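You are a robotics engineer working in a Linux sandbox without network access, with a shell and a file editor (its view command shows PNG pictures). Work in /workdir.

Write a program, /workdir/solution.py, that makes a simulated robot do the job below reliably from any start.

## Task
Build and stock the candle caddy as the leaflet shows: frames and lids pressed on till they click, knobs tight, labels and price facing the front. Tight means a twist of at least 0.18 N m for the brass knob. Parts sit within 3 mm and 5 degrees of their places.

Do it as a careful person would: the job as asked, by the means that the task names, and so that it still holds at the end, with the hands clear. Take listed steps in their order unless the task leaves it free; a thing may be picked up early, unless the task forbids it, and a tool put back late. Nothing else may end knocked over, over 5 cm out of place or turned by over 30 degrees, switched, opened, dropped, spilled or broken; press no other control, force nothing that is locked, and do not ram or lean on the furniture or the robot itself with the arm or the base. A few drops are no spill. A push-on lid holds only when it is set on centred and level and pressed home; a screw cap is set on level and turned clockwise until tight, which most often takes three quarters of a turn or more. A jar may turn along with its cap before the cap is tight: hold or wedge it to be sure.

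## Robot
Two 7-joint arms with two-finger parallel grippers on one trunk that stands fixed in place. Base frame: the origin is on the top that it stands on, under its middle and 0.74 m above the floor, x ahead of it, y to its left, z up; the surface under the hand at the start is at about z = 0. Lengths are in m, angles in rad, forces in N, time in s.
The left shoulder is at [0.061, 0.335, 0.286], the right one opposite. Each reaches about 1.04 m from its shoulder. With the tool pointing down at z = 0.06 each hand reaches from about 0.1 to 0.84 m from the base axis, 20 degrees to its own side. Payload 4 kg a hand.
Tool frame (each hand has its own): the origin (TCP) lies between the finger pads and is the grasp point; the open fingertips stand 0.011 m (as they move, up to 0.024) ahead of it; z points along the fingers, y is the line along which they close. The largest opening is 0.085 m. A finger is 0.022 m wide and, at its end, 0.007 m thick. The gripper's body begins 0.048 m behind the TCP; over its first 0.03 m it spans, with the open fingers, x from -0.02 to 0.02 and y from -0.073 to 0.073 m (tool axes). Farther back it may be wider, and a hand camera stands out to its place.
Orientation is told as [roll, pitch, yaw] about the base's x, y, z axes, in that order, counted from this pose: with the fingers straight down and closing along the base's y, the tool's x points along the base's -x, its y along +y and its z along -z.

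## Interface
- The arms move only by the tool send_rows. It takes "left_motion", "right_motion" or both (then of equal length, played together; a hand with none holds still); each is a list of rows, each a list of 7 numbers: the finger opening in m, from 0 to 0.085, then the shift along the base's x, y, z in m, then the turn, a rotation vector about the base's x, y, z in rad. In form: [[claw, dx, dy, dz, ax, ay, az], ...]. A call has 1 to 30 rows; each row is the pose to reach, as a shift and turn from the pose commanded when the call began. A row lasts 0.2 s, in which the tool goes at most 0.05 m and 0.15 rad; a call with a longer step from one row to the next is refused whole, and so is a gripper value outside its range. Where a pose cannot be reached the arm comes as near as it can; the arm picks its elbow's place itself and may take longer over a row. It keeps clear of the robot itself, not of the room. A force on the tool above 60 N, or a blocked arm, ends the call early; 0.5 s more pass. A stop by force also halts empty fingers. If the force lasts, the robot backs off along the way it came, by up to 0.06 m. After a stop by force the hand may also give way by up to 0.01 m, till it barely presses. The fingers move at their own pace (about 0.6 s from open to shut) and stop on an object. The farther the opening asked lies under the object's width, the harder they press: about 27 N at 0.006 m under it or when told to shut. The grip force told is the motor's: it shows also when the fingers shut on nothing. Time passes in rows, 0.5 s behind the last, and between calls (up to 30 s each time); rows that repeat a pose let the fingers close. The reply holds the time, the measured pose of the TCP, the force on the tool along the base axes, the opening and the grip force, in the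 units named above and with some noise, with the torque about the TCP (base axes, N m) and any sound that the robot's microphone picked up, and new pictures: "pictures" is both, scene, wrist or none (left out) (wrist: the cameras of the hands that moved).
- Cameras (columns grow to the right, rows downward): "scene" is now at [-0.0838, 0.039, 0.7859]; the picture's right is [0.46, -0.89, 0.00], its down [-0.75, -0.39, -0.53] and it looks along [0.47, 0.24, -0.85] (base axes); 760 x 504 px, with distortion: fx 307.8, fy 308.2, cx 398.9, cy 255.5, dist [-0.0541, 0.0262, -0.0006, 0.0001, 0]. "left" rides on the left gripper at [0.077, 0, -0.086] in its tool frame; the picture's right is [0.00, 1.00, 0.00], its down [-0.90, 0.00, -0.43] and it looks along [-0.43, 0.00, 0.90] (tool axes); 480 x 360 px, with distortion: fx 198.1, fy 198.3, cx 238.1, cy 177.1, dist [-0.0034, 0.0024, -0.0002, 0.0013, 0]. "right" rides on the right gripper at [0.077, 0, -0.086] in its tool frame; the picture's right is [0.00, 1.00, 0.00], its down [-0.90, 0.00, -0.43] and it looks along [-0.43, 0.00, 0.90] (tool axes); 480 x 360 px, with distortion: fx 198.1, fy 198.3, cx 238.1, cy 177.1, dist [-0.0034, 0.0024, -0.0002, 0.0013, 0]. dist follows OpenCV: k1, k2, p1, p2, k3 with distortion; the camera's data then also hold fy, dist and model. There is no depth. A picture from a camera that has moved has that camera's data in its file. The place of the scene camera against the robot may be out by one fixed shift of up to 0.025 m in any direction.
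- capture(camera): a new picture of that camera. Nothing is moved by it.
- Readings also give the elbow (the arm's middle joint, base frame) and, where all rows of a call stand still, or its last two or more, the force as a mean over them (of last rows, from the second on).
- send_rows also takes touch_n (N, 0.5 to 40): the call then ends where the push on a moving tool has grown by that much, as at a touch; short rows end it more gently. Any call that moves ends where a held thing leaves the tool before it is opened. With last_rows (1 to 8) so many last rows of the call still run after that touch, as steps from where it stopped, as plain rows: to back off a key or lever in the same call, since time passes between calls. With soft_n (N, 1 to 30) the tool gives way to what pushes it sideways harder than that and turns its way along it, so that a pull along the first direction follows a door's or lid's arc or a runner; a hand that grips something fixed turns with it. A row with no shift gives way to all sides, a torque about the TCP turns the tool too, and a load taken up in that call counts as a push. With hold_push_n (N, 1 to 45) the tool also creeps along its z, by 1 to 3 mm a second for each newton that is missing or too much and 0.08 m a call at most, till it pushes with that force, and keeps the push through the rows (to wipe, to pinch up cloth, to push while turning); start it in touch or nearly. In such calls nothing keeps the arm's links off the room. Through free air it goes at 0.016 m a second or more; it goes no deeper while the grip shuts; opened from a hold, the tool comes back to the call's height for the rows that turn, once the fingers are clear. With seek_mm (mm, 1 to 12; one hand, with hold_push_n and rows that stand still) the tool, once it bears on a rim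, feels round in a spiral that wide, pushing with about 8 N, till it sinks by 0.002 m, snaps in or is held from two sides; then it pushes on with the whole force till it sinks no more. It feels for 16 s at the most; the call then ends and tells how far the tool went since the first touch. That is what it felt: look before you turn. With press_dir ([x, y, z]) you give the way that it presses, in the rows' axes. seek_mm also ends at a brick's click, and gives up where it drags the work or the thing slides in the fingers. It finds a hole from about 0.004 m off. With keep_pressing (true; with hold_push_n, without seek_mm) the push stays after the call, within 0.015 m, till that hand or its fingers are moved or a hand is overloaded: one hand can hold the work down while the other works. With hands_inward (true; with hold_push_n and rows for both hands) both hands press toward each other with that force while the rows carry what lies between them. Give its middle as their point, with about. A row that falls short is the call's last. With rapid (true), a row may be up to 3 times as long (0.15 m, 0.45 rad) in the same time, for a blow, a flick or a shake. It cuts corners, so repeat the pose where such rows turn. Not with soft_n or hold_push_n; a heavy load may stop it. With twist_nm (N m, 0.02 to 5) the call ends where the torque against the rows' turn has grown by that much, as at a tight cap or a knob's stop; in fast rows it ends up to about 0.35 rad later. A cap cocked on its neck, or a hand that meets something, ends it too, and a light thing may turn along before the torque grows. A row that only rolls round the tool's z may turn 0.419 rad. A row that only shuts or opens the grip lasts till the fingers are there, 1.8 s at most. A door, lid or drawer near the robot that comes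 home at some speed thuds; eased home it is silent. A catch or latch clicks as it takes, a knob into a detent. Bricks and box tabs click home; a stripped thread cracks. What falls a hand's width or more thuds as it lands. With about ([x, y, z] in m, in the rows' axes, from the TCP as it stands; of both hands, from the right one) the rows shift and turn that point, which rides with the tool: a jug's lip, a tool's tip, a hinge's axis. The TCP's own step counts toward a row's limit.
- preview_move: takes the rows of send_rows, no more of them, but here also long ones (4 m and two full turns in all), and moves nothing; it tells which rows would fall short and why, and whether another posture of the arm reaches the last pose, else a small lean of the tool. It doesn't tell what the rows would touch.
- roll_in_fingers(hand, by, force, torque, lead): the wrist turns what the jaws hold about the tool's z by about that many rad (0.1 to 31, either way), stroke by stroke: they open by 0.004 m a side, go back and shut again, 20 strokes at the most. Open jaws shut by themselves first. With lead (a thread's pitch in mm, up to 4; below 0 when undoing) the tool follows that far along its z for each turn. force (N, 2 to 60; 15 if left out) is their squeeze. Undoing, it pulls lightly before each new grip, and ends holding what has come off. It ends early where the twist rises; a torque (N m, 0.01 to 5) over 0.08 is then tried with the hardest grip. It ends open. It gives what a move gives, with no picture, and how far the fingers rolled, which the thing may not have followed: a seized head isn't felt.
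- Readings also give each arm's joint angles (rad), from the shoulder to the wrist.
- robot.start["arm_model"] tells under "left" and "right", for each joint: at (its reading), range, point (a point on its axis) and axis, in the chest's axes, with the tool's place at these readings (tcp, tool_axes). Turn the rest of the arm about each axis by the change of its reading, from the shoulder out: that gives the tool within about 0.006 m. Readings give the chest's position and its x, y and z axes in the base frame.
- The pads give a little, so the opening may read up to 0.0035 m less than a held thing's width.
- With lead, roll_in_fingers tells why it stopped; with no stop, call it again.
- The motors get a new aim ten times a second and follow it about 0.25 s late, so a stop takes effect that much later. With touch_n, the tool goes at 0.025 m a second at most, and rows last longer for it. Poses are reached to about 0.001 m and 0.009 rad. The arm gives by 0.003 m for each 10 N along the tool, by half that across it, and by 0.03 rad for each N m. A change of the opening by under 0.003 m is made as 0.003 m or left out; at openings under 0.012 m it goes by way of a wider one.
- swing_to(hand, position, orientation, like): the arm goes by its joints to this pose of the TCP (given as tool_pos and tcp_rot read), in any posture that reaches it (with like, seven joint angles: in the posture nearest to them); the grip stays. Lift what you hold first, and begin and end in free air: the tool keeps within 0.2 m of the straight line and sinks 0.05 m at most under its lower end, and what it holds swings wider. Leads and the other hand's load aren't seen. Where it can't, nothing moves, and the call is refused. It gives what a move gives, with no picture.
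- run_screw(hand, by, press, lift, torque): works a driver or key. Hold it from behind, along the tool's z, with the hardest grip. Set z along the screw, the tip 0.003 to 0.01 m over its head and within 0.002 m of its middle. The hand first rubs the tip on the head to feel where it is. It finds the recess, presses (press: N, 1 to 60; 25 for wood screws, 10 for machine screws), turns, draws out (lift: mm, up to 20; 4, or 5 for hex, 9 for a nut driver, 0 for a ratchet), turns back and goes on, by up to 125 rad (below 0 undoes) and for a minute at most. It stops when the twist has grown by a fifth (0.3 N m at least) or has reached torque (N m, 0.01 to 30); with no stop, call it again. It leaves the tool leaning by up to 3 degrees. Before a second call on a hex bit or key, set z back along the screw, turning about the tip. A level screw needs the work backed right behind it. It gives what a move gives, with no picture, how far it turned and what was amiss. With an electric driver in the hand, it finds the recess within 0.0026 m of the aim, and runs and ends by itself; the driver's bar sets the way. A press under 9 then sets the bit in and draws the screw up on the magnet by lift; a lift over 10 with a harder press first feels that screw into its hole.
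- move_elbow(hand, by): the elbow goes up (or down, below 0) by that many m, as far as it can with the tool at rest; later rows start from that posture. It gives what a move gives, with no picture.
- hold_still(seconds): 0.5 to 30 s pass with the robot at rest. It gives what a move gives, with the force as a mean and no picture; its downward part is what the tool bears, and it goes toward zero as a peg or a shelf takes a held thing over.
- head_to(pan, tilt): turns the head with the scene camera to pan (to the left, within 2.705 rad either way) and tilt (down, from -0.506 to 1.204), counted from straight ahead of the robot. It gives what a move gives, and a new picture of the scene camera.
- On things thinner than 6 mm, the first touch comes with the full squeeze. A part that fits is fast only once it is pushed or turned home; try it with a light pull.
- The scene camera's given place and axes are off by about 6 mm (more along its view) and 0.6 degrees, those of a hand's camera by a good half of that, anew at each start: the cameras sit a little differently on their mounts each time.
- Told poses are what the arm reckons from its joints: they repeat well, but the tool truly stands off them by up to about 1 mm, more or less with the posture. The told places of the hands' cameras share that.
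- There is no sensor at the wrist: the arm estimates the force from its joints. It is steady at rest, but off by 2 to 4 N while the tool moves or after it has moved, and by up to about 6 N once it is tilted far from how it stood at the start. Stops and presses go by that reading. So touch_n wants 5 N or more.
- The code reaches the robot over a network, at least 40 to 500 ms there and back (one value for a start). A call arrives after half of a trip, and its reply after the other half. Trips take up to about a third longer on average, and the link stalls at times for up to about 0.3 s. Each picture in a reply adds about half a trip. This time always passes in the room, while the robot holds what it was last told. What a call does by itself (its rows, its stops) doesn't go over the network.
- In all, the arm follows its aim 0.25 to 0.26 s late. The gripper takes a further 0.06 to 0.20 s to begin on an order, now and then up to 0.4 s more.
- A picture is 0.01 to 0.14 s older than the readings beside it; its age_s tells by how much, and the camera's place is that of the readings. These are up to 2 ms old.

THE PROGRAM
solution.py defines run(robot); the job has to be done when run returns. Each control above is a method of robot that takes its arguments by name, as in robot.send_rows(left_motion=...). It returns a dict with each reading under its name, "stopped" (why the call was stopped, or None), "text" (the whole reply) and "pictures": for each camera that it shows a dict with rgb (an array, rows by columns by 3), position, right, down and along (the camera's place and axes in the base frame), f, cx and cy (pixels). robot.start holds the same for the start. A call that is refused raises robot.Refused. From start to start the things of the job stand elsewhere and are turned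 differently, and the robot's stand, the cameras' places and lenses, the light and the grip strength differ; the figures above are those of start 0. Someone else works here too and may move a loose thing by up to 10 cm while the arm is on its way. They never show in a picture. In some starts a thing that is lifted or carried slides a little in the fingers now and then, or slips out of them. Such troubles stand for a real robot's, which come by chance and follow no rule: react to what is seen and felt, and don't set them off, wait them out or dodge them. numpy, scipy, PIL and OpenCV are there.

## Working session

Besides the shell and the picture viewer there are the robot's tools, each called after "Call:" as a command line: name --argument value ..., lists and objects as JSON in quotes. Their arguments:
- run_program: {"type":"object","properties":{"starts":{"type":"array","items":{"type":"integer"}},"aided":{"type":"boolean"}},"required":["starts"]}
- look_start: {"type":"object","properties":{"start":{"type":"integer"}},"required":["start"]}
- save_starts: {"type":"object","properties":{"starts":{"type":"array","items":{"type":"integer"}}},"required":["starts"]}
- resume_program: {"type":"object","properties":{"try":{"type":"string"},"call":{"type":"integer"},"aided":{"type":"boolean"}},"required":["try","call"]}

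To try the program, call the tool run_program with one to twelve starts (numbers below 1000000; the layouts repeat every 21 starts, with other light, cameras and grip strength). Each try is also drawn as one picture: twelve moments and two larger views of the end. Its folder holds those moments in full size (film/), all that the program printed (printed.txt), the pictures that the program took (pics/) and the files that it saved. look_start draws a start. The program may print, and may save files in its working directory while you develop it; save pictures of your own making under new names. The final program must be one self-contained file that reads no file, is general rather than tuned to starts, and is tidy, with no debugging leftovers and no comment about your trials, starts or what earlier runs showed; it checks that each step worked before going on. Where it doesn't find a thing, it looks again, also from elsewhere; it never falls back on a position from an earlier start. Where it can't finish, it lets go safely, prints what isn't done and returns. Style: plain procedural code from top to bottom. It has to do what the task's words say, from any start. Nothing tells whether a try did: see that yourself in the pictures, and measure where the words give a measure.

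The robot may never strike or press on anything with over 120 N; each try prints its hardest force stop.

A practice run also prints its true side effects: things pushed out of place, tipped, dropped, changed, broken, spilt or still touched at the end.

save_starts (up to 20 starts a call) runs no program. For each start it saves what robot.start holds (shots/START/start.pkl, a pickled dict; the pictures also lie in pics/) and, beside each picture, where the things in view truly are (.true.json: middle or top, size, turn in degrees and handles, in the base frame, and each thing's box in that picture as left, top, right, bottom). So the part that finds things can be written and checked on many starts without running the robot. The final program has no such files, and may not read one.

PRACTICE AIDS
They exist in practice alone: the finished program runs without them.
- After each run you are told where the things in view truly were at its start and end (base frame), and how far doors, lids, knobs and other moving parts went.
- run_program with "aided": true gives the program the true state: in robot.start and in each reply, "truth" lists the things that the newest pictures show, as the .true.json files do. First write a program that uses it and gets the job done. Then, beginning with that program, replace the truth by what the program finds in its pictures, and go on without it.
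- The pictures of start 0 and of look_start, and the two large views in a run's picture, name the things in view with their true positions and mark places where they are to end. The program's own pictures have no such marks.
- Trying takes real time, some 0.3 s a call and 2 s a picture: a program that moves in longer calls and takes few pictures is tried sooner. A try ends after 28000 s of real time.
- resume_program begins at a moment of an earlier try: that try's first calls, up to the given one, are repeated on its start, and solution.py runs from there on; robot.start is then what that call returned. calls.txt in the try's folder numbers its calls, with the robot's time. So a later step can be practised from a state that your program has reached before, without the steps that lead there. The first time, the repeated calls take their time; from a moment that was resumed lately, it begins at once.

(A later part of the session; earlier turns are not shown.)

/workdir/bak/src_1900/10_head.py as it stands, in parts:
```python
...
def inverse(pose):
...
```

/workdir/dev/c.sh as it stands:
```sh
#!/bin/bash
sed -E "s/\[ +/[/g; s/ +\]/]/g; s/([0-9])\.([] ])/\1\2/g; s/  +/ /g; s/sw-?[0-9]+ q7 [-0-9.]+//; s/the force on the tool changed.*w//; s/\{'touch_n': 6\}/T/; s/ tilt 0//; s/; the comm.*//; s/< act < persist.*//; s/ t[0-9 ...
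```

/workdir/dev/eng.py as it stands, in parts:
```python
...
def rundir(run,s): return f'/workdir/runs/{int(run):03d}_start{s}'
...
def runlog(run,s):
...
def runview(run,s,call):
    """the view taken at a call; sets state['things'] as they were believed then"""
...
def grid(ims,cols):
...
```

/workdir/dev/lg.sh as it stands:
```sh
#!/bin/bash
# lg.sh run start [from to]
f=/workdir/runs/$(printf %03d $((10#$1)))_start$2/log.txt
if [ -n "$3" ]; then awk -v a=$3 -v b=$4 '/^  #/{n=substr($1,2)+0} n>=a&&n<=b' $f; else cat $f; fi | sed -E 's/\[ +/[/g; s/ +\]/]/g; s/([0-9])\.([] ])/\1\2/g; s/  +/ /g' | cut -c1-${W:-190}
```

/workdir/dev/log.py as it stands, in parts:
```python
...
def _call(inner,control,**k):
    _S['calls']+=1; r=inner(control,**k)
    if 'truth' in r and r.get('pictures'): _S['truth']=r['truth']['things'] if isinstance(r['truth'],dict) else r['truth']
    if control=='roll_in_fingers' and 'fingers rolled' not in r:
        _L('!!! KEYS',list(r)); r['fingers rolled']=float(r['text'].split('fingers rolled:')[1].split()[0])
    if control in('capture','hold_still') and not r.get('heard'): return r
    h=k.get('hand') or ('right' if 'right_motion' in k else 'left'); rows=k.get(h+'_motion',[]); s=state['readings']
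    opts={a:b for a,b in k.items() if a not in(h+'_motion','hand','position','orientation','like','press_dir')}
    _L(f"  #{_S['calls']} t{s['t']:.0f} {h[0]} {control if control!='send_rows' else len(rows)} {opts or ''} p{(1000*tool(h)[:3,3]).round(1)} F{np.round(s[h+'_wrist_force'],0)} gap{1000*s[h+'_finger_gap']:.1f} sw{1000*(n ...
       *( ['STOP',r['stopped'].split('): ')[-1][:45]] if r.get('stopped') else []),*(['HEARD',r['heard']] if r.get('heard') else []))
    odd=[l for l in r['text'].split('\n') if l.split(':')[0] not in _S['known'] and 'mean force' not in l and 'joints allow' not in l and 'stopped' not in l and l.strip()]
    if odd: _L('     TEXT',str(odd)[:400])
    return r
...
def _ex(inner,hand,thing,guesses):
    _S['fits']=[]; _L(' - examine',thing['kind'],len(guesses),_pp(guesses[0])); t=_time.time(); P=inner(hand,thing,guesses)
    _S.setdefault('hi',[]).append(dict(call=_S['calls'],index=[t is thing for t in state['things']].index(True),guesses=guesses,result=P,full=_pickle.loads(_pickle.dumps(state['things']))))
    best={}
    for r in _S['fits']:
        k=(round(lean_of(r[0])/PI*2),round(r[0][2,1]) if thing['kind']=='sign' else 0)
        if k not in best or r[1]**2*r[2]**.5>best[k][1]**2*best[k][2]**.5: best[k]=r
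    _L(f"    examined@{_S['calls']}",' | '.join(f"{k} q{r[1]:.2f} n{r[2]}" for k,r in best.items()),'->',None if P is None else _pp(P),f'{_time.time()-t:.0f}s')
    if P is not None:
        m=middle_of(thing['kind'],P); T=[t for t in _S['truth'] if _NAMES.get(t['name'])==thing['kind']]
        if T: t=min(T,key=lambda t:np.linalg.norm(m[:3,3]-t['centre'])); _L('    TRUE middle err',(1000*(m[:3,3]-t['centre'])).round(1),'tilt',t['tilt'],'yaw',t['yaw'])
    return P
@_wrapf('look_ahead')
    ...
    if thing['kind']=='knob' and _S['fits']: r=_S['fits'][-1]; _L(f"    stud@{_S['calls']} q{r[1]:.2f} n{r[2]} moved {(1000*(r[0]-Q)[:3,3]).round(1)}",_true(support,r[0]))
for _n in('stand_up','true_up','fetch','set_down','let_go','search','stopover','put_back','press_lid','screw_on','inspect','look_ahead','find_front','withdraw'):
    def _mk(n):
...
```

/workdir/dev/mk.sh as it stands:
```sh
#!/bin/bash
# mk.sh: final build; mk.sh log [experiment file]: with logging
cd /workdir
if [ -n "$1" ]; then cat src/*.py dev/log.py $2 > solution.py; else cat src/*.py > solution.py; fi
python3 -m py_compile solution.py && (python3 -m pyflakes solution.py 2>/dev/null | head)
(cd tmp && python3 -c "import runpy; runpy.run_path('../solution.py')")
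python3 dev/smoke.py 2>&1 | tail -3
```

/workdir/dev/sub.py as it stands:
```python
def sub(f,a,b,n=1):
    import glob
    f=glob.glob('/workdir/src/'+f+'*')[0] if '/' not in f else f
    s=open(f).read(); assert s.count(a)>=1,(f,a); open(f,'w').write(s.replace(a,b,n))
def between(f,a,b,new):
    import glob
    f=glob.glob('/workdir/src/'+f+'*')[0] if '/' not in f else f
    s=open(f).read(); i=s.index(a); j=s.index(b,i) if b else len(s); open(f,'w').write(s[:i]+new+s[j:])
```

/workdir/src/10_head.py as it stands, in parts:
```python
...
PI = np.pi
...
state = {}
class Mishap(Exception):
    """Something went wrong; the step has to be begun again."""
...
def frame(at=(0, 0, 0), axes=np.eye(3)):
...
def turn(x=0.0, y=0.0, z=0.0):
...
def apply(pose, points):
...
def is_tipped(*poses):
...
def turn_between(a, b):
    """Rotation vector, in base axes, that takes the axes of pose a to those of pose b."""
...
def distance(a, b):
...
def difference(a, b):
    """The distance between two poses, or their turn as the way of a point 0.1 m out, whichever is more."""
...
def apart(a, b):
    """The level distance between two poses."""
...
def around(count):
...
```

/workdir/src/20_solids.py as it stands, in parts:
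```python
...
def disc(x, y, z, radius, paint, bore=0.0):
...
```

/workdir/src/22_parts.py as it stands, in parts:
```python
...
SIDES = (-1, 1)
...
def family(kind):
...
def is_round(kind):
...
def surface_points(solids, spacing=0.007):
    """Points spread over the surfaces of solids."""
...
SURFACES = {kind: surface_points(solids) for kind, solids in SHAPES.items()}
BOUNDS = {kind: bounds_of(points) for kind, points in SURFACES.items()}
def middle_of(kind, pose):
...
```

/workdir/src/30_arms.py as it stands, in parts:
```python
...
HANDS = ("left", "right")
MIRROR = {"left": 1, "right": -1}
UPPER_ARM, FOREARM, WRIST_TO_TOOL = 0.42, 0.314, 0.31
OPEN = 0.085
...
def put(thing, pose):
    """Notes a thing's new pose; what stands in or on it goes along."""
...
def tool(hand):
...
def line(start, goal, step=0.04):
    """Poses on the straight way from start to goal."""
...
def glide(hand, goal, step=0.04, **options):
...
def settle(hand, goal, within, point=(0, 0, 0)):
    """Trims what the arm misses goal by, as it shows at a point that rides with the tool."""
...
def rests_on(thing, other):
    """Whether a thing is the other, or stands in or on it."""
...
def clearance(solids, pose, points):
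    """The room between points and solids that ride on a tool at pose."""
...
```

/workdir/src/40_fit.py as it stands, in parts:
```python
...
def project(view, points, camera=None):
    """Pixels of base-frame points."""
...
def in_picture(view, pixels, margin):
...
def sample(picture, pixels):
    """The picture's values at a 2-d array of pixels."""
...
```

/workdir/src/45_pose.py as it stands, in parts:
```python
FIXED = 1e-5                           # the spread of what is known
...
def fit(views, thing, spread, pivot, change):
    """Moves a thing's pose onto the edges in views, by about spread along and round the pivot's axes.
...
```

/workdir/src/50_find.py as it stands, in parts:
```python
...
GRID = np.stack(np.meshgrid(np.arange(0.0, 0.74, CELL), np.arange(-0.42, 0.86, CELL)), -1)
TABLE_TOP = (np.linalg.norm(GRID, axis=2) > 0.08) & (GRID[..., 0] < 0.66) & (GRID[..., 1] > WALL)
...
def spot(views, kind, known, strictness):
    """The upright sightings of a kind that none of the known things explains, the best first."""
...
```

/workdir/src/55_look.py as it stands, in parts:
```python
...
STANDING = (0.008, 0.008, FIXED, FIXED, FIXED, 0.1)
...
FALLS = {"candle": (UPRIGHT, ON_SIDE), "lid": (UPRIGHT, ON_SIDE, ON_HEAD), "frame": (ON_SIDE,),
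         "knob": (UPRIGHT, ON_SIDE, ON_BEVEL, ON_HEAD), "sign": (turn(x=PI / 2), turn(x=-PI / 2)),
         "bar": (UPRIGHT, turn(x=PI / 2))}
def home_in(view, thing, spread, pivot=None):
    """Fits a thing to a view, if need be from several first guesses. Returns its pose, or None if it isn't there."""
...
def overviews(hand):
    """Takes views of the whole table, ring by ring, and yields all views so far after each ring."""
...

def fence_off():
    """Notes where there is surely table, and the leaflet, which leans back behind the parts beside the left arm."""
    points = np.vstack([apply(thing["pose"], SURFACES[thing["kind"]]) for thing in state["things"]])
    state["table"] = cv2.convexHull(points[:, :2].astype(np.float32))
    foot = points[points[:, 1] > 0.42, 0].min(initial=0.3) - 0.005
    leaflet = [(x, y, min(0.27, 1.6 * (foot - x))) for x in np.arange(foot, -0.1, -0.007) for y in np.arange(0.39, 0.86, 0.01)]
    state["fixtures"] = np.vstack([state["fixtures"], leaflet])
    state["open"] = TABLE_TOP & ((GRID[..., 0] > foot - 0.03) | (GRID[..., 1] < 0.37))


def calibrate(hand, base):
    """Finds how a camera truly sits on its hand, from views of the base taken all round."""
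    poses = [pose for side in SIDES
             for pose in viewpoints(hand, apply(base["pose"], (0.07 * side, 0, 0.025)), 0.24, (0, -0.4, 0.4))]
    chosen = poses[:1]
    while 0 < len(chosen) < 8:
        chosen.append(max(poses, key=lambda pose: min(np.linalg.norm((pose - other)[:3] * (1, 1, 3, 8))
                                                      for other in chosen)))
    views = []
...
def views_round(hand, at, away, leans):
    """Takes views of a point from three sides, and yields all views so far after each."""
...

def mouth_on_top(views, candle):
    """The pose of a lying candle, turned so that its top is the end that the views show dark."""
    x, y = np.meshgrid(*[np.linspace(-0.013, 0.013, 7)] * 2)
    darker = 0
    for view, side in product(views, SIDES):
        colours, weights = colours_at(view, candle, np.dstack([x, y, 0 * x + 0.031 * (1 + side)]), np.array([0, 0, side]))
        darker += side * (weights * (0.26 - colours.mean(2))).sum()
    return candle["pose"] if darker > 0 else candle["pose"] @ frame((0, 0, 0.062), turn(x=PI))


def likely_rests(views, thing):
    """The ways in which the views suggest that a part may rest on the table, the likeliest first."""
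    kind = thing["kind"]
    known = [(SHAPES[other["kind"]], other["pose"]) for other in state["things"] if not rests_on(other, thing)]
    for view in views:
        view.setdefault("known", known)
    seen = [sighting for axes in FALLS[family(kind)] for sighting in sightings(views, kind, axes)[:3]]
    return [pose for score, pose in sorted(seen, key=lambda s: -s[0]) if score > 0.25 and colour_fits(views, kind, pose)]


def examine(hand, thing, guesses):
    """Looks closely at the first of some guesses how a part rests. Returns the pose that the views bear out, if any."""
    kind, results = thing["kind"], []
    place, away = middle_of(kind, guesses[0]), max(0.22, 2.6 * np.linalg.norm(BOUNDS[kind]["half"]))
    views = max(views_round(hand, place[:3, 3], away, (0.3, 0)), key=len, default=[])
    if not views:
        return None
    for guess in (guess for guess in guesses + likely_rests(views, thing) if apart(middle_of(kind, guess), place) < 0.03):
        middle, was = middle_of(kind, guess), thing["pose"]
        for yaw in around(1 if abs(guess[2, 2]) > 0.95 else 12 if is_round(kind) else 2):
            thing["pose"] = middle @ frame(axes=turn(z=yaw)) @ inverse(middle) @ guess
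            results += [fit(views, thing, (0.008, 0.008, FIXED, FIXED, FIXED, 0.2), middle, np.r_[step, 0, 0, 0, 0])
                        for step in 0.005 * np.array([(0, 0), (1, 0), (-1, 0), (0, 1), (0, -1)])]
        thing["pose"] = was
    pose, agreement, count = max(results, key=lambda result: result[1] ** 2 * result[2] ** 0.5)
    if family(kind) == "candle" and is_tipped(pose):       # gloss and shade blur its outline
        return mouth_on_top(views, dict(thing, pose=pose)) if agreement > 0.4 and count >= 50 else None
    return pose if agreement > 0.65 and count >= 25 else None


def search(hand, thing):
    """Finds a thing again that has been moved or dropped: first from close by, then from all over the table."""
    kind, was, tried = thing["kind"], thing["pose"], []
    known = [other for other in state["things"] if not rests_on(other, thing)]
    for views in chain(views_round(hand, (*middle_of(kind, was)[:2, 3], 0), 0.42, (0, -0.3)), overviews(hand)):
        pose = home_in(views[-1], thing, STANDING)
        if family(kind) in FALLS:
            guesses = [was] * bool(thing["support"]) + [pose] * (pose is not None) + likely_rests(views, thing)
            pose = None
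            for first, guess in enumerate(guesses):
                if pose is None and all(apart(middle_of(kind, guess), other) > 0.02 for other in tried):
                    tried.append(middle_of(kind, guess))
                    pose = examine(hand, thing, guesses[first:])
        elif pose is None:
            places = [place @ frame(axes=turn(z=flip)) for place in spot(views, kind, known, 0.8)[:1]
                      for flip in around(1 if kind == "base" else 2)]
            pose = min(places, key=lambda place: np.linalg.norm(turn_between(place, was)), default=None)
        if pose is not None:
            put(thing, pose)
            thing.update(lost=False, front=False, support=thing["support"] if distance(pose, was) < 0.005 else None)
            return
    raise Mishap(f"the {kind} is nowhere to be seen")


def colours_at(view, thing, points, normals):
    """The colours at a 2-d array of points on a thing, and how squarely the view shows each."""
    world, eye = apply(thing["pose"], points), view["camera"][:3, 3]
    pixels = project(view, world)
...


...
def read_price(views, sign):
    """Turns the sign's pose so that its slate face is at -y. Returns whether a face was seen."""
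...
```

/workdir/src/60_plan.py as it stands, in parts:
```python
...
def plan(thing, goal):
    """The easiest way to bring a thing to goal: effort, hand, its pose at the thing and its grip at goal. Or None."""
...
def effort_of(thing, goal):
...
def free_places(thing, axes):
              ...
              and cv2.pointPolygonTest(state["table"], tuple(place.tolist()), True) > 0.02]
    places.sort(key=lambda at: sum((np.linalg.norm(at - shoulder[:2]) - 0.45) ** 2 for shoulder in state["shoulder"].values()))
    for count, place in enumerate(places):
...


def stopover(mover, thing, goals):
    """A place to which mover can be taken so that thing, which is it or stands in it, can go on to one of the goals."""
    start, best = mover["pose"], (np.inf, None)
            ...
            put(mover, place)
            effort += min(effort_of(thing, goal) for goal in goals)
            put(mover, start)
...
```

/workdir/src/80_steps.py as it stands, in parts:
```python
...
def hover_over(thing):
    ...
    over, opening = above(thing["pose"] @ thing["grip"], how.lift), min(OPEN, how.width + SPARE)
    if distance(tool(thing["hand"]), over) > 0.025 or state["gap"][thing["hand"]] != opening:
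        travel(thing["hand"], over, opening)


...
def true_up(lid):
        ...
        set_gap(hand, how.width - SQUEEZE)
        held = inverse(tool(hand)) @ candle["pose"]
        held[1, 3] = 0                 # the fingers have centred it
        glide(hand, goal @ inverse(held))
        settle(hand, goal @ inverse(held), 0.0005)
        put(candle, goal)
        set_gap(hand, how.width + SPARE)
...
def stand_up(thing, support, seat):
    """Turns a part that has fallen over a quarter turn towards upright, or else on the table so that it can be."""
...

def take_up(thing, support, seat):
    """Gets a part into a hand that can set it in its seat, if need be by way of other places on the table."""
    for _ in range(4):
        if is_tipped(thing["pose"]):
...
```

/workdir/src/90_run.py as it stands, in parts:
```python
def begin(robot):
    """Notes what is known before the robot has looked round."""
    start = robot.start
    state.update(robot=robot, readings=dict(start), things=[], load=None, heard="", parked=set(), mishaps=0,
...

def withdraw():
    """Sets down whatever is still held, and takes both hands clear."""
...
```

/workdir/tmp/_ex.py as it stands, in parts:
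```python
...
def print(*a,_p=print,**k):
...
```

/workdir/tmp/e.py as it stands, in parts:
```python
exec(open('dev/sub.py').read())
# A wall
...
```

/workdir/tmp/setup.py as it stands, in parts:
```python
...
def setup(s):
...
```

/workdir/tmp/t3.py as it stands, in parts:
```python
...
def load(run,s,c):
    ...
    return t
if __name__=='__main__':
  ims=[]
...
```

View /workdir/tmp/o.png

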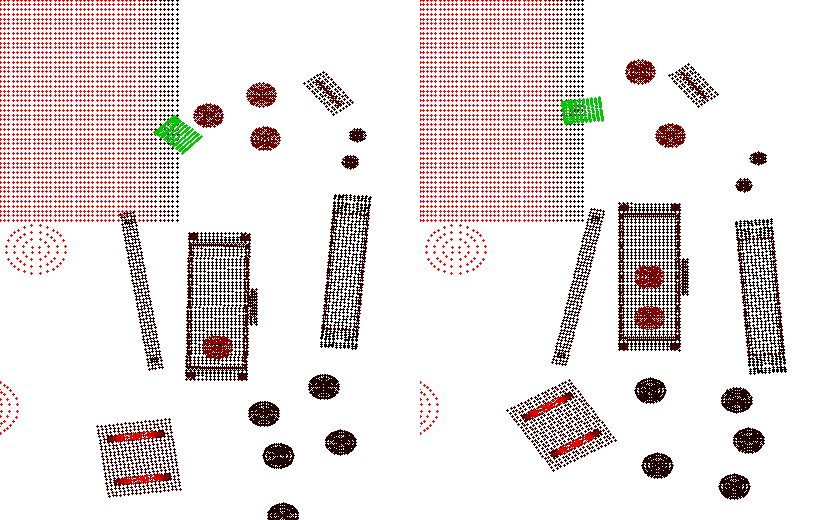

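```bash
cd /workdir; cat > tmp/t4.py <<'E'
exec(open('tmp/setup.py').read())
ims=[]
for s in (86,87,69,81,82,78):
    V,H=runlog(39,s); views=[runview(39,s,r['call']) for r in V[:5]]
    st=pickle.load(open(sorted(glob.glob(rundir(39,s)+'/states/*.pkl'))[0],'rb'))[0]; F=st['fixtures']; foot=F[(F[:,1]>0.6),0].max()
    x,y=np.meshgrid(np.arange(0.0,0.5,0.002),np.arange(0.85,0.3,-0.002)); P=np.dstack([x,y,0*x])
    v=views[0]; im=(np.clip(sample(v['rgb'],project(v,P))*200,0,255)*in_picture(v,project(v,P),0)[...,None]).astype(np.uint8).copy()
    cv2.line(im,(int(foot/0.002),0),(int(foot/0.002),230),(255,0,0)); ims.append(im); print(s,foot)
cv2.imwrite('tmp/o.png',grid(ims,6)[...,::-1])
E
python3 tmp/t4.py
```

```text
86 0.295
87 0.27163719197272446
69 0.06363719197272447
81 0.15963719197272447
82 0.20363719197272448
78 0.17563719197272448
```

View /workdir/tmp/o.png

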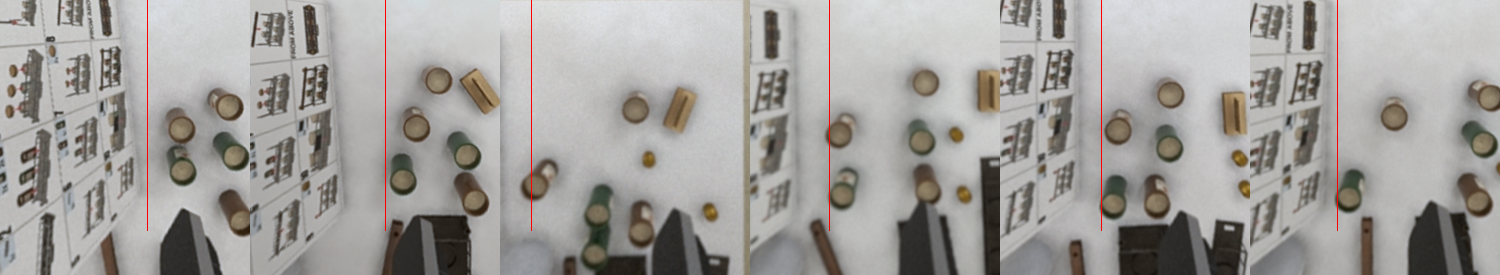

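```bash
cd /workdir; awk '/== install sign/{f=1} f' runs/039_start69/log.txt | grep -v -E '^  #|plan|TEXT' | dev/c.sh | cut -c1-140| head -42; echo; dev/lg.sh 39 69 320 362 | grep -E 'fit@|front@|MISHAP|gap48' | dev/c.sh | cut -c1-120 | head -30
```

```text
== install sign call 832 real 1865 cpu 145
 - find_front
 fit@835 sign q0.86 n97 x19 moved [0 -0.2 -0] [-0 0 -7] at [357 631.9 6] ERR -0.0 -0.1 -0.0 yaw -0.6
 front@835 True turned 0.0 off camera 0 ERR -0.0 -0.1 -0.0 yaw -0.6
 - fetch
 fit@838 sign q0.92 n153 x19 moved [-0.2 0.1 -0] [0 0 2] at [356.7 631.8 6] ERR -0.3 -0.2 -0.0 yaw -0.5
 fit@842 sign q1.00 n144 x1 moved [0 0.2 -0] [-0 0 -3] at [356.6 631.8 6] ERR -0.4 -0.2 -0.0 yaw -0.6
 - set_down
>>> DROP sign carry 0.14 [386.5 564.5 75.6] [0.3 0.2 70.2]
!!! MISHAP ('the sign has slipped out',) call 847 travel < set_down < bring < install 
 - search
 fit@852 sign NONE q0.49 n34 x19 moved [0.3 -8.5 -0] [-0 -0 3] at [394.9 562 -0] ERR -7.1 2.0 -0.0 yaw -0.6 tilt 90
 - examine sign 2 [416.6 555 2] [90 0 -106.7]
 examined@866 (1, 1) q0.65 n247 | (1, -1) q0.88 n302 -> [385.4 565.4 2] [-90 -0 -108.6] 21s
 TRUE middle err [-0.2 -0.1 -0] tilt 90 yaw 71.0
 - stand_up
 - fetch
 - set_down
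 fit@877 base q0.64 n444 x5 moved [0.2 -0.7 -0] [-0 0 -3] at [245.1 189.4 -0] ERR 0.1 0.6 -0.0 yaw -0.6
 - let_go
 - search
 fit@887 sign q0.94 n31 x14 moved [5.3 -4.3 -0] [0 -0 10] at [306.9 196.2 8] ERR 3.9 5.2 -0.0 yaw 180.0
 - examine sign 4 [302.7 190.8 8] [-0 0 91.4]
 examined@890 (0, 0) q0.59 n24 -> None 3s
 - examine sign 2 [520 -38.7 2] [90 0 0]
 examined@905 (1, 1) q0.20 n73 | (1, -1) q0.10 n36 -> None 15s
 fit@911 sign q0.94 n15 x4 moved [0.6 -0.5 -0] [-0 -0 4] at [303.2 191.4 8] ERR 0.2 0.4 -0.0 yaw 179.6
 - examine sign 4 [25 -101 2] [90 0 -80]
 examined@911 -> None 0s
 fit@915 sign q0.97 n37 x1 moved [-1.1 -0.3 -0] [0 0 6] at [303 189.8 8] ERR 0.0 -1.2 -0.0 yaw 179.7
 fit@931 sign NONE q0.00 n0 x19 moved [0 0 0] [0 0 0] at [302.7 190.8 8] ERR -0.3 -0.2 -0.0 yaw 179.4
 fit@944 sign NONE q0.00 n0 x19 moved [0 0 0] [0 0 0] at [302.7 190.8 8] ERR -0.3 -0.2 -0.0 yaw 179.4
 fit@960 sign NONE q0.00 n0 x19 moved [0 0 0] [0 0 0] at [302.7 190.8 8] ERR -0.3 -0.2 -0.0 yaw 179.4
!!! MISHAP ('the sign is nowhere to be seen',) call 960 search < stand_up < take_up < bring < install 
 - find_front
 fit@964 sign q0.76 n65 x19 moved [0 -0.2 0] [0 -0 1] at [302.9 190.9 8] ERR -0.1 -0.1 -0.0 yaw 179.4
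 front@964 True turned 180.0 off camera 179 ERR -0.1 -0.1 -0.0 yaw -0.6
 - stopover
!!! MISHAP ('no hand can bring the sign to its place',) call 964 stopover < take_up < bring < install 
 - stopover
!!! MISHAP ('no hand can bring the sign to its place',) call 964 stopover < take_up < bring < install 
 - stopover

 fit@323 lid HELD q0.96 n70 x1 moved [-0.1 -0.4 -0.3] [22 -35 -0] at [242.5 274.5 103.9] ERR -0.5 0.5 1.9 yaw 0.0 tilt 3
 fit@323 brown candle q0.97 n67 x1 moved [-1 0.1 0] [-0 0 -0] at [242.1 273.2 11.7] ERR -0.9 -0.8 -0.3 yaw -0.1
 fit@330 lid q1.00 n37 x1 moved [0.5 0.1 0] [0 0 -0] at [242 273.7 68.2] ERR -1.0 1.7 -1.8 yaw 0.0
 fit@337 brown candle q0.92 n87 x21 moved [-0.6 -1.1 0] [-0 0 0] at [243.2 272.7 11.7] ERR 0.2 0.7 -0.3 yaw -0.1
 front@337 True turned -1.2 off camera -1 ERR 0.2 0.7 -0.3 yaw -1.3
 fit@337 base q0.96 n326 x1 moved [-0.4 0.1 0] [-0 0 -0] at [244.9 189.2 -0] ERR -0.1 0.4 -0.0 yaw -0.5
 fit@337 brown candle q0.93 n88 x5 moved [0.4 -0.1 0] [-0 0 -0] at [243.2 272.7 11.7] ERR 0.2 0.7 -0.3 yaw -1.3
 fit@346 brown candle q0.99 n111 x1 moved [2.4 -0.5 0] [0 0 -0] at [243.2 276.6 11.7] ERR -0.8 0.6 -0.3 yaw -0.5
 front@346 True turned 0.0 off camera -2 ERR -0.8 0.6 -0.3 yaw -0.5
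 fit@346 base q0.97 n322 x1 moved [-0 0.2 -0] [-0 0 1] at [244.7 189.2 -0] ERR -0.3 0.4 -0.0 yaw -0.5
 fit@346 brown candle q0.99 n111 x1 moved [0 -0.3 0] [0 0 -0] at [243.2 276.6 11.7] ERR -0.8 0.6 -0.3 yaw -0.5
 fit@354 brown candle q0.99 n111 x1 moved [2.4 -0.6 0] [-0 0 -0] at [243 276.5 11.7] ERR -1.0 0.5 -0.3 yaw -0.5
 front@354 True turned -0.0 off camera -2 ERR -1.0 0.5 -0.3 yaw -0.6
 fit@354 base q0.95 n316 x1 moved [0 0 -0] [-0 0 0] at [244.7 189.2 -0] ERR -0.3 0.4 -0.0 yaw -0.5
 fit@354 brown candle q0.99 n111 x1 moved [-0 -0 0] [-0 0 -0] at [243 276.5 11.7] ERR -1.0 0.5 -0.3 yaw -0.5
!!! MISHAP ('the candle does not stand true',) call 359 true_up < install 
 fit@362 brown candle q0.99 n111 x1 moved [2.1 -0.6 0] [-0 0 -0] at [243 276.3 11.7] ERR -1.0 0.3 -0.3 yaw -0.5
 front@362 True turned 0.2 off camera -2 ERR -1.0 0.3 -0.3 yaw -0.3
 fit@362 base q0.96 n322 x1 moved [0 -0 0] [-0 0 -0] at [244.7 189.2 -0] ERR -0.3 0.4 -0.0 yaw -0.5
 fit@362 brown candle q0.99 n110 x1 moved [-0 0 0] [-0 0 -0] at [243 276.3 11.7] ERR -1.0 0.3 -0.3 yaw -0.3
```

```bash
cd /workdir; B=45 python3 tmp/ex.py 39:69:866 38:68:305; grep -E 'sign' runs/039_start69/log.txt | sed -n '8,14p' | cut -c1-170
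```

```text
    fit@842 sign q1.00 n144 x1 moved [ 0.   0.2 -0. ] [-0.  0. -3.] at [356.6 631.8   6. ] ERR -0.4 -0.2 -0.0 yaw -0.6 tilt 0
>>> DROP sign carry 0.14 [386.5 564.5  75.6] [ 0.3  0.2 70.2]
!!! MISHAP ('the sign has slipped out',) call 847 travel < set_down < bring < install < act < persist
    fit@852 sign NONE q0.49 n34 x19 moved [ 0.3 -8.5 -0. ] [-0. -0.  3.] at [394.9 562.   -0. ] ERR -7.1 2.0 -0.0 yaw -0.6 tilt 90
 - examine sign 2 [416.6 555.    2. ] [  90.     0.  -106.7]
    plan sign [0.385 0.565] left e4.18 head 90 lean 0.9 0.1s
    plan sign [0.385 0.565] left e4.61 head -90 lean 0.9 0.1s
```

View /workdir/tmp/o.png

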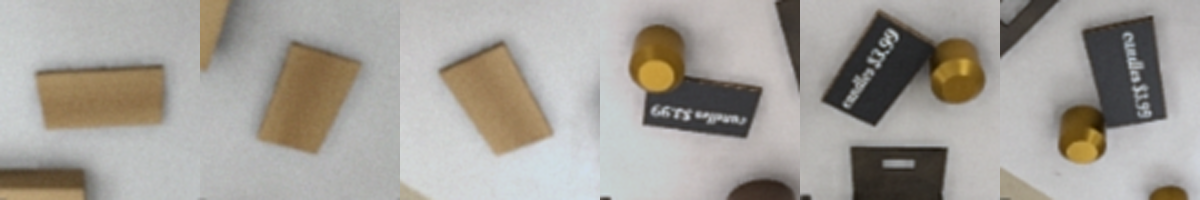

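```bash
cd /workdir; cat > tmp/e1.py <<'E'
exec(open('dev/sub.py').read())
sub('80','''    if distance(tool(thing["hand"]), over) > 0.025 or''','''    if difference(tool(thing["hand"]), over) > 0.025 or''')
sub('80','''        held = inverse(tool(hand)) @ candle["pose"]
        held[1, 3] = 0                 # the fingers have centred it
        glide(hand, goal @ inverse(held))
        settle(hand, goal @ inverse(held), 0.0005)
''','''        held = inverse(tool(hand)) @ candle["pose"] @ lid["seat"]
        held[1, 3] = 0                 # the fingers have centred the lid
        aim = goal @ lid["seat"] @ inverse(held)
        glide(hand, aim)
        settle(hand, aim, 0.0005)
''')
between('55','def fence_off','def calibrate','''def fence_off():
    """Notes where there is surely table, and the leaflet, which leans back behind all parts seen at the far left."""
    points = state["seen"] = np.vstack([state["seen"]] + [apply(thing["pose"], SURFACES[thing["kind"]])
                                                          for thing in state["things"] if not thing.get("lost")])
    state["table"] = cv2.convexHull(points[:, :2].astype(np.float32))
    foot = points[points[:, 1] > 0.42, 0].min(initial=0.3) - 0.005
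    leaflet = [(x, y, min(0.27, 1.6 * (foot - x)))
               for x in np.arange(foot, -0.1, -0.007) for y in np.arange(0.39, 0.86, 0.01)]
    state["fixtures"] = np.vstack([TRUNK, leaflet])
    state["open"] = TABLE_TOP & ((GRID[..., 0] > foot - 0.07) | (GRID[..., 1] < 0.37))


''')
sub('55','''support=thing["support"] if distance(pose, was) < 0.005 else None)
''','''support=thing["support"] if distance(pose, was) < 0.005 else None)
            fence_off()
''')
sub('30','''UPPER_ARM, FOREARM''','''SHOULDER = {hand: np.array([0.06, MIRROR[hand] * 0.33, 0.286]) for hand in HANDS}
TRUNK = surface_points([disc(x, y, (0, 0.36), 0.05, "unknown") for x, y, _ in SHOULDER.values()]
                       + [disc(-0.03, 0, (0, 0.7), 0.06, "unknown")], 0.015)
UPPER_ARM, FOREARM''')
between('90','    start = robot.start','def withdraw','''    state.update(robot=robot, readings=dict(robot.start), things=[], load=None, heard="", parked=set(), mishaps=0,
                 open=TABLE_TOP, fixtures=TRUNK, seen=np.zeros((0, 3)))
    state["aim"] = {hand: tool(hand) for hand in HANDS}
    state["gap"] = {hand: OPEN for hand in HANDS}
    state["mount"] = {hand: np.eye(4) for hand in HANDS}


''')
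between('55','def mouth_on_top','def likely_rests','''def read_mouth(views, candle):
    """Turns the pose of a lying candle so that its top is the end that the views show dark."""
    x, y = np.meshgrid(*[np.linspace(-0.013, 0.013, 7)] * 2)
    darker = 0
    for view, side in product(views, SIDES):
        end = np.dstack([x, y, 0 * x + 0.031 * (1 + side)])
        colours, weights = colours_at(view, candle, end, np.array([0, 0, side]))
        darker += side * (weights * (0.26 - colours.mean(2))).sum()
    if darker <= 0:
        turn_over(candle)


def turn_over(thing):
    """Swaps the top and the foot of a thing's pose."""
    thing["pose"] = thing["pose"] @ frame(2 * BOUNDS[thing["kind"]]["pose"][:3, 3] * (0, 0, 1), turn(y=PI))


''')
between('55','def examine','def search','''def examine(hand, thing, guesses):
    """Looks closely at the first of some guesses how a part rests. Returns whether the views bear one out."""
    kind, was, results = thing["kind"], thing["pose"], []
    place, away = middle_of(kind, guesses[0]), max(0.22, 2.6 * np.linalg.norm(BOUNDS[kind]["half"]))
    views = max(views_round(hand, place[:3, 3], away, (0.3, 0)), key=len, default=[])
    if not views:
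        return False
    for guess in guesses + likely_rests(views, thing):
        middle = middle_of(kind, guess)
        if apart(middle, place) > 0.03:
            continue
        for yaw in around(1 if abs(guess[2, 2]) > 0.95 else 12 if is_round(kind) else 2):
            thing["pose"] = middle @ frame(axes=turn(z=yaw)) @ inverse(middle) @ guess
            results += [fit(views, thing, (0.008, 0.008, FIXED, FIXED, FIXED, 0.2), middle, np.r_[step, 0, 0, 0, 0])
                        for step in 0.005 * np.array([(0, 0), (1, 0), (-1, 0), (0, 1), (0, -1)])]
    thing["pose"] = was
    pose, agreement, count = max(results, key=lambda result: result[1] ** 2 * result[2] ** 0.5)
    blurred = family(kind) == "candle" and is_tipped(pose)         # by gloss and shade
    if not (agreement > 0.4 and count >= 50 if blurred else agreement > 0.65 and count >= 25):
        return False
    put(thing, pose)
    if blurred:
        read_mouth(views, thing)
    if kind == "sign" and is_tipped(pose) and read_price(views, thing) and thing["pose"][:3, 0] @ was[:3, 0] < 0:
        turn_over(thing)               # it topples round its length, which keeps its direction
    return True


def find_fallen(hand, thing, guesses, tried):
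    """Examines the places of some guesses how a part rests, but for those tried before. Returns whether it is found."""
    for first, guess in enumerate(guesses):
        place = middle_of(thing["kind"], guess)
        if all(apart(place, other) > 0.02 for other in tried):
            tried.append(place)
            if examine(hand, thing, guesses[first:]):
                return True
    return False


def find_moved(views, thing):
    """Looks in some views for a thing that cannot fall over, turned as little as may be. Returns whether it is found."""
    kind, known = thing["kind"], [other for other in state["things"] if not rests_on(other, thing)]
    pose = home_in(views[-1], thing, STANDING)
    poses = [pose] if pose is not None else [place @ frame(axes=turn(z=flip)) for place in spot(views, kind, known, 0.8)[:1]
                                             for flip in around(1 if kind == "base" else 2)]
    if poses:
        put(thing, min(poses, key=lambda pose: np.linalg.norm(turn_between(pose, thing["pose"]))))
    return bool(poses)


''')
between('55','def search','def colours_at','''def search(hand, thing):
    """Finds a thing again that has been moved or dropped: first from close by, then from all over the table."""
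    kind, was, tried = thing["kind"], thing["pose"], []
    for views in chain(views_round(hand, (*middle_of(kind, was)[:2, 3], 0), 0.42, (0, -0.3)), overviews(hand)):
        if family(kind) in FALLS:
            guesses = [was if thing["support"] else None, home_in(views[-1], thing, STANDING)] + likely_rests(views, thing)
            found = find_fallen(hand, thing, [guess for guess in guesses if guess is not None], tried)
        else:
            found = find_moved(views, thing)
        if found:
            thing.update(lost=False, front=False, support=thing["support"] if distance(thing["pose"], was) < 0.005 else None)
            fence_off()
            return
    raise Mishap(f"the {kind} is nowhere to be seen")


''')
sub('80','''def take_up(thing, support, seat):
    """Gets a part into a hand that can set it in its seat, if need be by way of other places on the table."""
''','''def make_way(thing):
    """Takes the nearest loose part aside if that keeps the fingers off a thing."""
    loose = [other for other in state["things"] if other is not thing and not other["support"]
             and family(other["kind"]) in FALLS]
    gaps = [clearance([BOUNDS[thing["kind"]]], thing["pose"], apply(other["pose"], SURFACES[other["kind"]]))
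            for other in loose]
    if min(gaps, default=1) < 0.04 and plan(thing, thing["pose"]) is None:
        other = loose[np.argmin(gaps)]
        carry(other, stopover(other, other, []))


def take_up(thing, support, seat):
    """Gets a part into a hand that can set it in its seat, if need be by way of other places on the table."""
    if not thing["support"]:
        make_way(thing)
''')
sub('60','''effort += min(effort_of(thing, goal) for goal in goals)''','''effort += min((effort_of(thing, goal) for goal in goals), default=0)''')
import glob,re
for f in glob.glob('src/*.py')+['dev/log.py']+glob.glob('tmp/t3.py'):
    s=open(f).read(); s2=s.replace('state["shoulder"]','SHOULDER').replace("state['shoulder']",'SHOULDER')
    if s2!=s: open(f,'w').write(s2)
sub('dev/log.py',"P=inner(hand,thing,guesses)","ok=inner(hand,thing,guesses); P=thing['pose'] if ok else None")
sub('dev/log.py',"""t['tilt'],'yaw',t['yaw'])
    return P""","""t['tilt'],'yaw',t['yaw'])
    return ok""")
sub('dev/log.py',"for _n in('stand_up',","for _n in('make_way','stand_up',")
E
python3 tmp/e1.py; dev/mk.sh log; cat > tmp/t5.py <<'E'
import runpy
src=open('tmp/t3.py').read().split("if __name__")[0]; exec(src)
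for s,c in ((86,177),(87,169)):
    t=load(39,s,c); t['lost']=False; st=pickle.load(open(sorted(glob.glob(rundir(39,s)+'/states/*.pkl'))[0],'rb'))[0]
    state['seen']=np.vstack([apply(x['pose'],SURFACES[x['kind']]) for x in st['things']]); fence_off()
    print(s,'own',effort_of(t,t['pose']))
    carry=lambda th,seat,sup=None:(print('  carry',th['kind'],th['pose'][:3,3],'->',seat[:3,3],round(effort_of(th,seat),1)),put(th,seat))
    search=lambda *a:None; t['hand']='left'; t0=time.time()
    make_way(t)
    for _ in range(3):
        if is_tipped(t['pose']): stand_up(t,None,None)
    print(time.time()-t0)
E
python3 tmp/t5.py
```

```text
smoke ok
86 own inf
  carry brown candle [0.3481 0.609  0.    ] -> [ 0.352 -0.132  0.   ] 0.3
  carry green candle [0.3199 0.5482 0.0234] -> [0.4402 0.5062 0.0234] 2.0
  carry green candle [0.4402 0.5062 0.0234] -> [0.48  0.412 0.   ] 3.8
138.77980971336365
87 own 1.9685732741892317
  carry brown candle [0.3016 0.6228 0.0234] -> [ 0.4193 -0.0483  0.0234] 1.9
  carry brown candle [ 0.4193 -0.0483  0.0234] -> [ 0.448 -0.004  0.   ] 3.4
122.69334840774536
```

```bash
cd /workdir; cat > tmp/e1.py <<'E'
exec(open('dev/sub.py').read())
sub('55','''    points = state["seen"] = np.vstack([state["seen"]] + [apply(thing["pose"], SURFACES[thing["kind"]])
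                                                          for thing in state["things"] if not thing.get("lost")])
''','''    points = np.vstack([apply(thing["pose"], SURFACES[thing["kind"]]) for thing in state["things"]
                        if not thing.get("lost") and thing["pose"][2, 3] < 0.03])
    points = state["seen"] = np.vstack([state["seen"], points])
''')
E
python3 tmp/e1.py; python3 dev/score.py 39 2>&1 | cut -c1-170 | head -30; dev/lg.sh 39 85 745 860 | grep -E '>>>|MISHAP|stud|fit@|STOP|HEARD|==' | dev/c.sh | cut -c1-125 | head -50
```

```text
 fit@748 knob q0.92 n33 x5 moved [0.1 0.2 0] [0 0 -0] at [542.2 538 0] ERR 0.2 -1.0 0.0 yaw 0.0
 fit@753 knob HELD q0.97 n29 x1 moved [1.5 -0 -1.3] [0 19 -0] at [271.5 80.4 291.9] ERR 0.5 -0.6 0.9 yaw 0.0
 #757 l 14 T p[268.8 81.8 289.5] F[0 -0 1] gap25.9  J0.3,-0.6 STOP 
 fit@760 knob HELD q1.00 n28 x1 moved [0.3 -0 -0.4] [1 -15 -0] at [270 80.2 291.3] ERR 1.0 -0.8 2.3 yaw 0.0 tilt 1
 #762 l 14 T p[269.5 80.3 289.6] F[0 -1 1] gap25.9  J0.3,-0.6 STOP 
 fit@765 knob HELD q0.90 n26 x5 moved [0.3 0.2 -0.6] [-4 -7 0] at [270.5 79 291.6] ERR 1.5 -1.0 1.6 yaw 0.0
 #767 l 14 T p[266.8 82.2 289.3] F[1 -2 2] gap25.9  J0.3,-0.6 STOP 
 fit@770 knob HELD q1.00 n29 x1 moved [-0 -0.3 0] [3 -13 -0] at [268.2 81.2 290.7] ERR 1.2 -0.8 2.7 yaw 0.0 tilt 1
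 #774 l 14 T p[268.6 81 289.3] F[-1 0 -0] gap25.9  J0.3,-0.6 STOP 
 fit@777 knob HELD q0.97 n28 x1 moved [-0.1 0.2 -0.4] [-2 -4 0] at [270.7 79.7 291.4] ERR 1.7 -1.3 3.4 yaw 0.0 tilt 2
 #779 l 14 T p[268.5 82.6 289.1] F[-0 -0 2] gap25.9  J0.3,-0.6 STOP 
 fit@782 knob HELD q0.94 n30 x1 moved [0.1 0.2 -0.1] [-2 0 0] at [270.3 81.2 290.5] ERR 1.3 -0.8 3.5 yaw 0.0 tilt 2
 #784 l 14 T p[267.4 80.4 289] F[0 -0 2] gap25.9  J0.4,-0.6 STOP 
 fit@787 knob HELD q0.93 n28 x1 moved [0 -0.3 -0.3] [4 -2 -0] at [270 79.5 291.4] ERR 2.0 -0.5 3.4 yaw 0.0 tilt 3
 #789 l 14 T p[265.8 82.5 289.1] F[0 -0 2] gap25.9  J0.3,-0.6 STOP 
 fit@792 knob HELD q1.00 n27 x1 moved [-0.1 0.1 0.2] [-2 3 0] at [268.1 80.9 291] ERR 2.1 -1.1 3.0 yaw 0.0 tilt 3
 #796 l 14 T p[270.1 81.3 283.5] F[0 -1 1] gap25.9  J0.4,-0.6 STOP 
 #797 l 2 p[270.7 81.5 315.4] F[-2 -3 -2] gap25.9  J0.3,-0.6 HEARD pop, pop
 fit@799 knob HELD q0.68 n23 x5 moved [-0.1 0.3 0.6] [-7 -16 0] at [272.4 79.9 289.9] ERR 1.4 -1.1 2.9 yaw 0.0 tilt 1
 #801 l 14 T p[267.2 83.4 290.5] F[1 -2 -1] gap25.9  J0.4,-0.6 STOP 
 fit@804 knob HELD q0.89 n25 x5 moved [0.5 0 -0.5] [-4 21 -0] at [269.7 82 291.7] ERR 1.7 -1.0 4.7 yaw 0.0 tilt 5
 #806 l 14 T p[268.9 79.4 290.1] F[-2 -2 0] gap25.9  J0.4,-0.6 STOP 
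 fit@809 knob HELD q0.83 n25 x5 moved [0 -0.1 -0.1] [2 14 -0] at [270.6 78.7 291.2] ERR 2.6 -1.3 4.2 yaw 0.0 tilt 5
 #811 l 14 T p[270.1 82.3 290] F[-0 -0 2] gap25.9  J0.4,-0.6 STOP 
 fit@814 knob HELD q0.83 n25 x5 moved [-0.1 -0.4 -0.1] [4 9 -0] at [271.7 81.8 291] ERR 2.7 -1.2 4.0 yaw 0.0 tilt 5
 #817 l 14 T p[267 79.7 289.7] F[1 -0 1] gap25.9  J0.4,-0.6 STOP 
 fit@820 knob HELD q1.00 n29 x1 moved [-0.1 0.4 -0.2] [-4 6 0] at [268.1 78.4 291.4] ERR 2.1 -1.6 4.4 yaw 0.0 tilt 5
 #825 l 14 T p[269.5 83.7 289.9] F[-2 -0 -0] gap25.9  J0.4,-0.5 STOP 
 fit@828 knob HELD q1.00 n28 x1 moved [0.6 0.5 -0.1] [-3 32 0] at [270.9 83.1 291.4] ERR 2.9 -0.9 5.4 yaw 0.0 tilt 8
 #830 l 14 T p[267.9 78.5 289.6] F[0 -0 1] gap25.9  J0.4,-0.6 STOP 
!!! MISHAP ('the knob does not go into its place',) call 831 set_down < bring < install 
 fit@835 knob HELD q1.00 n32 x1 moved [-0.3 -0.5 -0] [8 12 -0] at [269.5 81.2 290.5] ERR 2.5 -0.8 4.5 yaw 0.0 tilt 6
 #838 l 14 T p[269.3 81.1 289.9] F[0 -1 0] gap25.9  J0.4,-0.5 STOP 
 fit@841 knob HELD q1.00 n30 x1 moved [0.1 -0 0.5] [1 10 0] at [270.2 79.9 290.2] ERR 2.2 -1.1 4.2 yaw 0.0 tilt 6
 #844 l 14 T p[269.6 80.6 290.1] F[-0 -0 1] gap25.9  J0.4,-0.5 STOP 
 fit@847 knob HELD q1.00 n36 x1 moved [-0.4 -0.1 -0.3] [3 0 0] at [269.8 80.5 291] ERR 1.8 -0.5 4.0 yaw 0.0 tilt 5
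 #849 l 14 T p[268.8 81 289.9] F[-0 0 2] gap25.9  J0.4,-0.5 STOP 
 fit@852 knob HELD q1.00 n37 x1 moved [0.1 0 0.2] [0 10 0] at [268.4 81 290.4] ERR 1.4 -1.0 3.4 yaw 0.0 tilt 5
 #855 l 14 T p[271.3 80 290.1] F[-2 -2 2] gap25.9  J0.4,-0.5 STOP 
 fit@858 knob HELD q1.00 n31 x1 moved [0.1 0.1 0.1] [-1 4 0] at [271.4 79.5 290.8] ERR 1.4 -1.5 3.8 yaw 0.0 tilt 5
```

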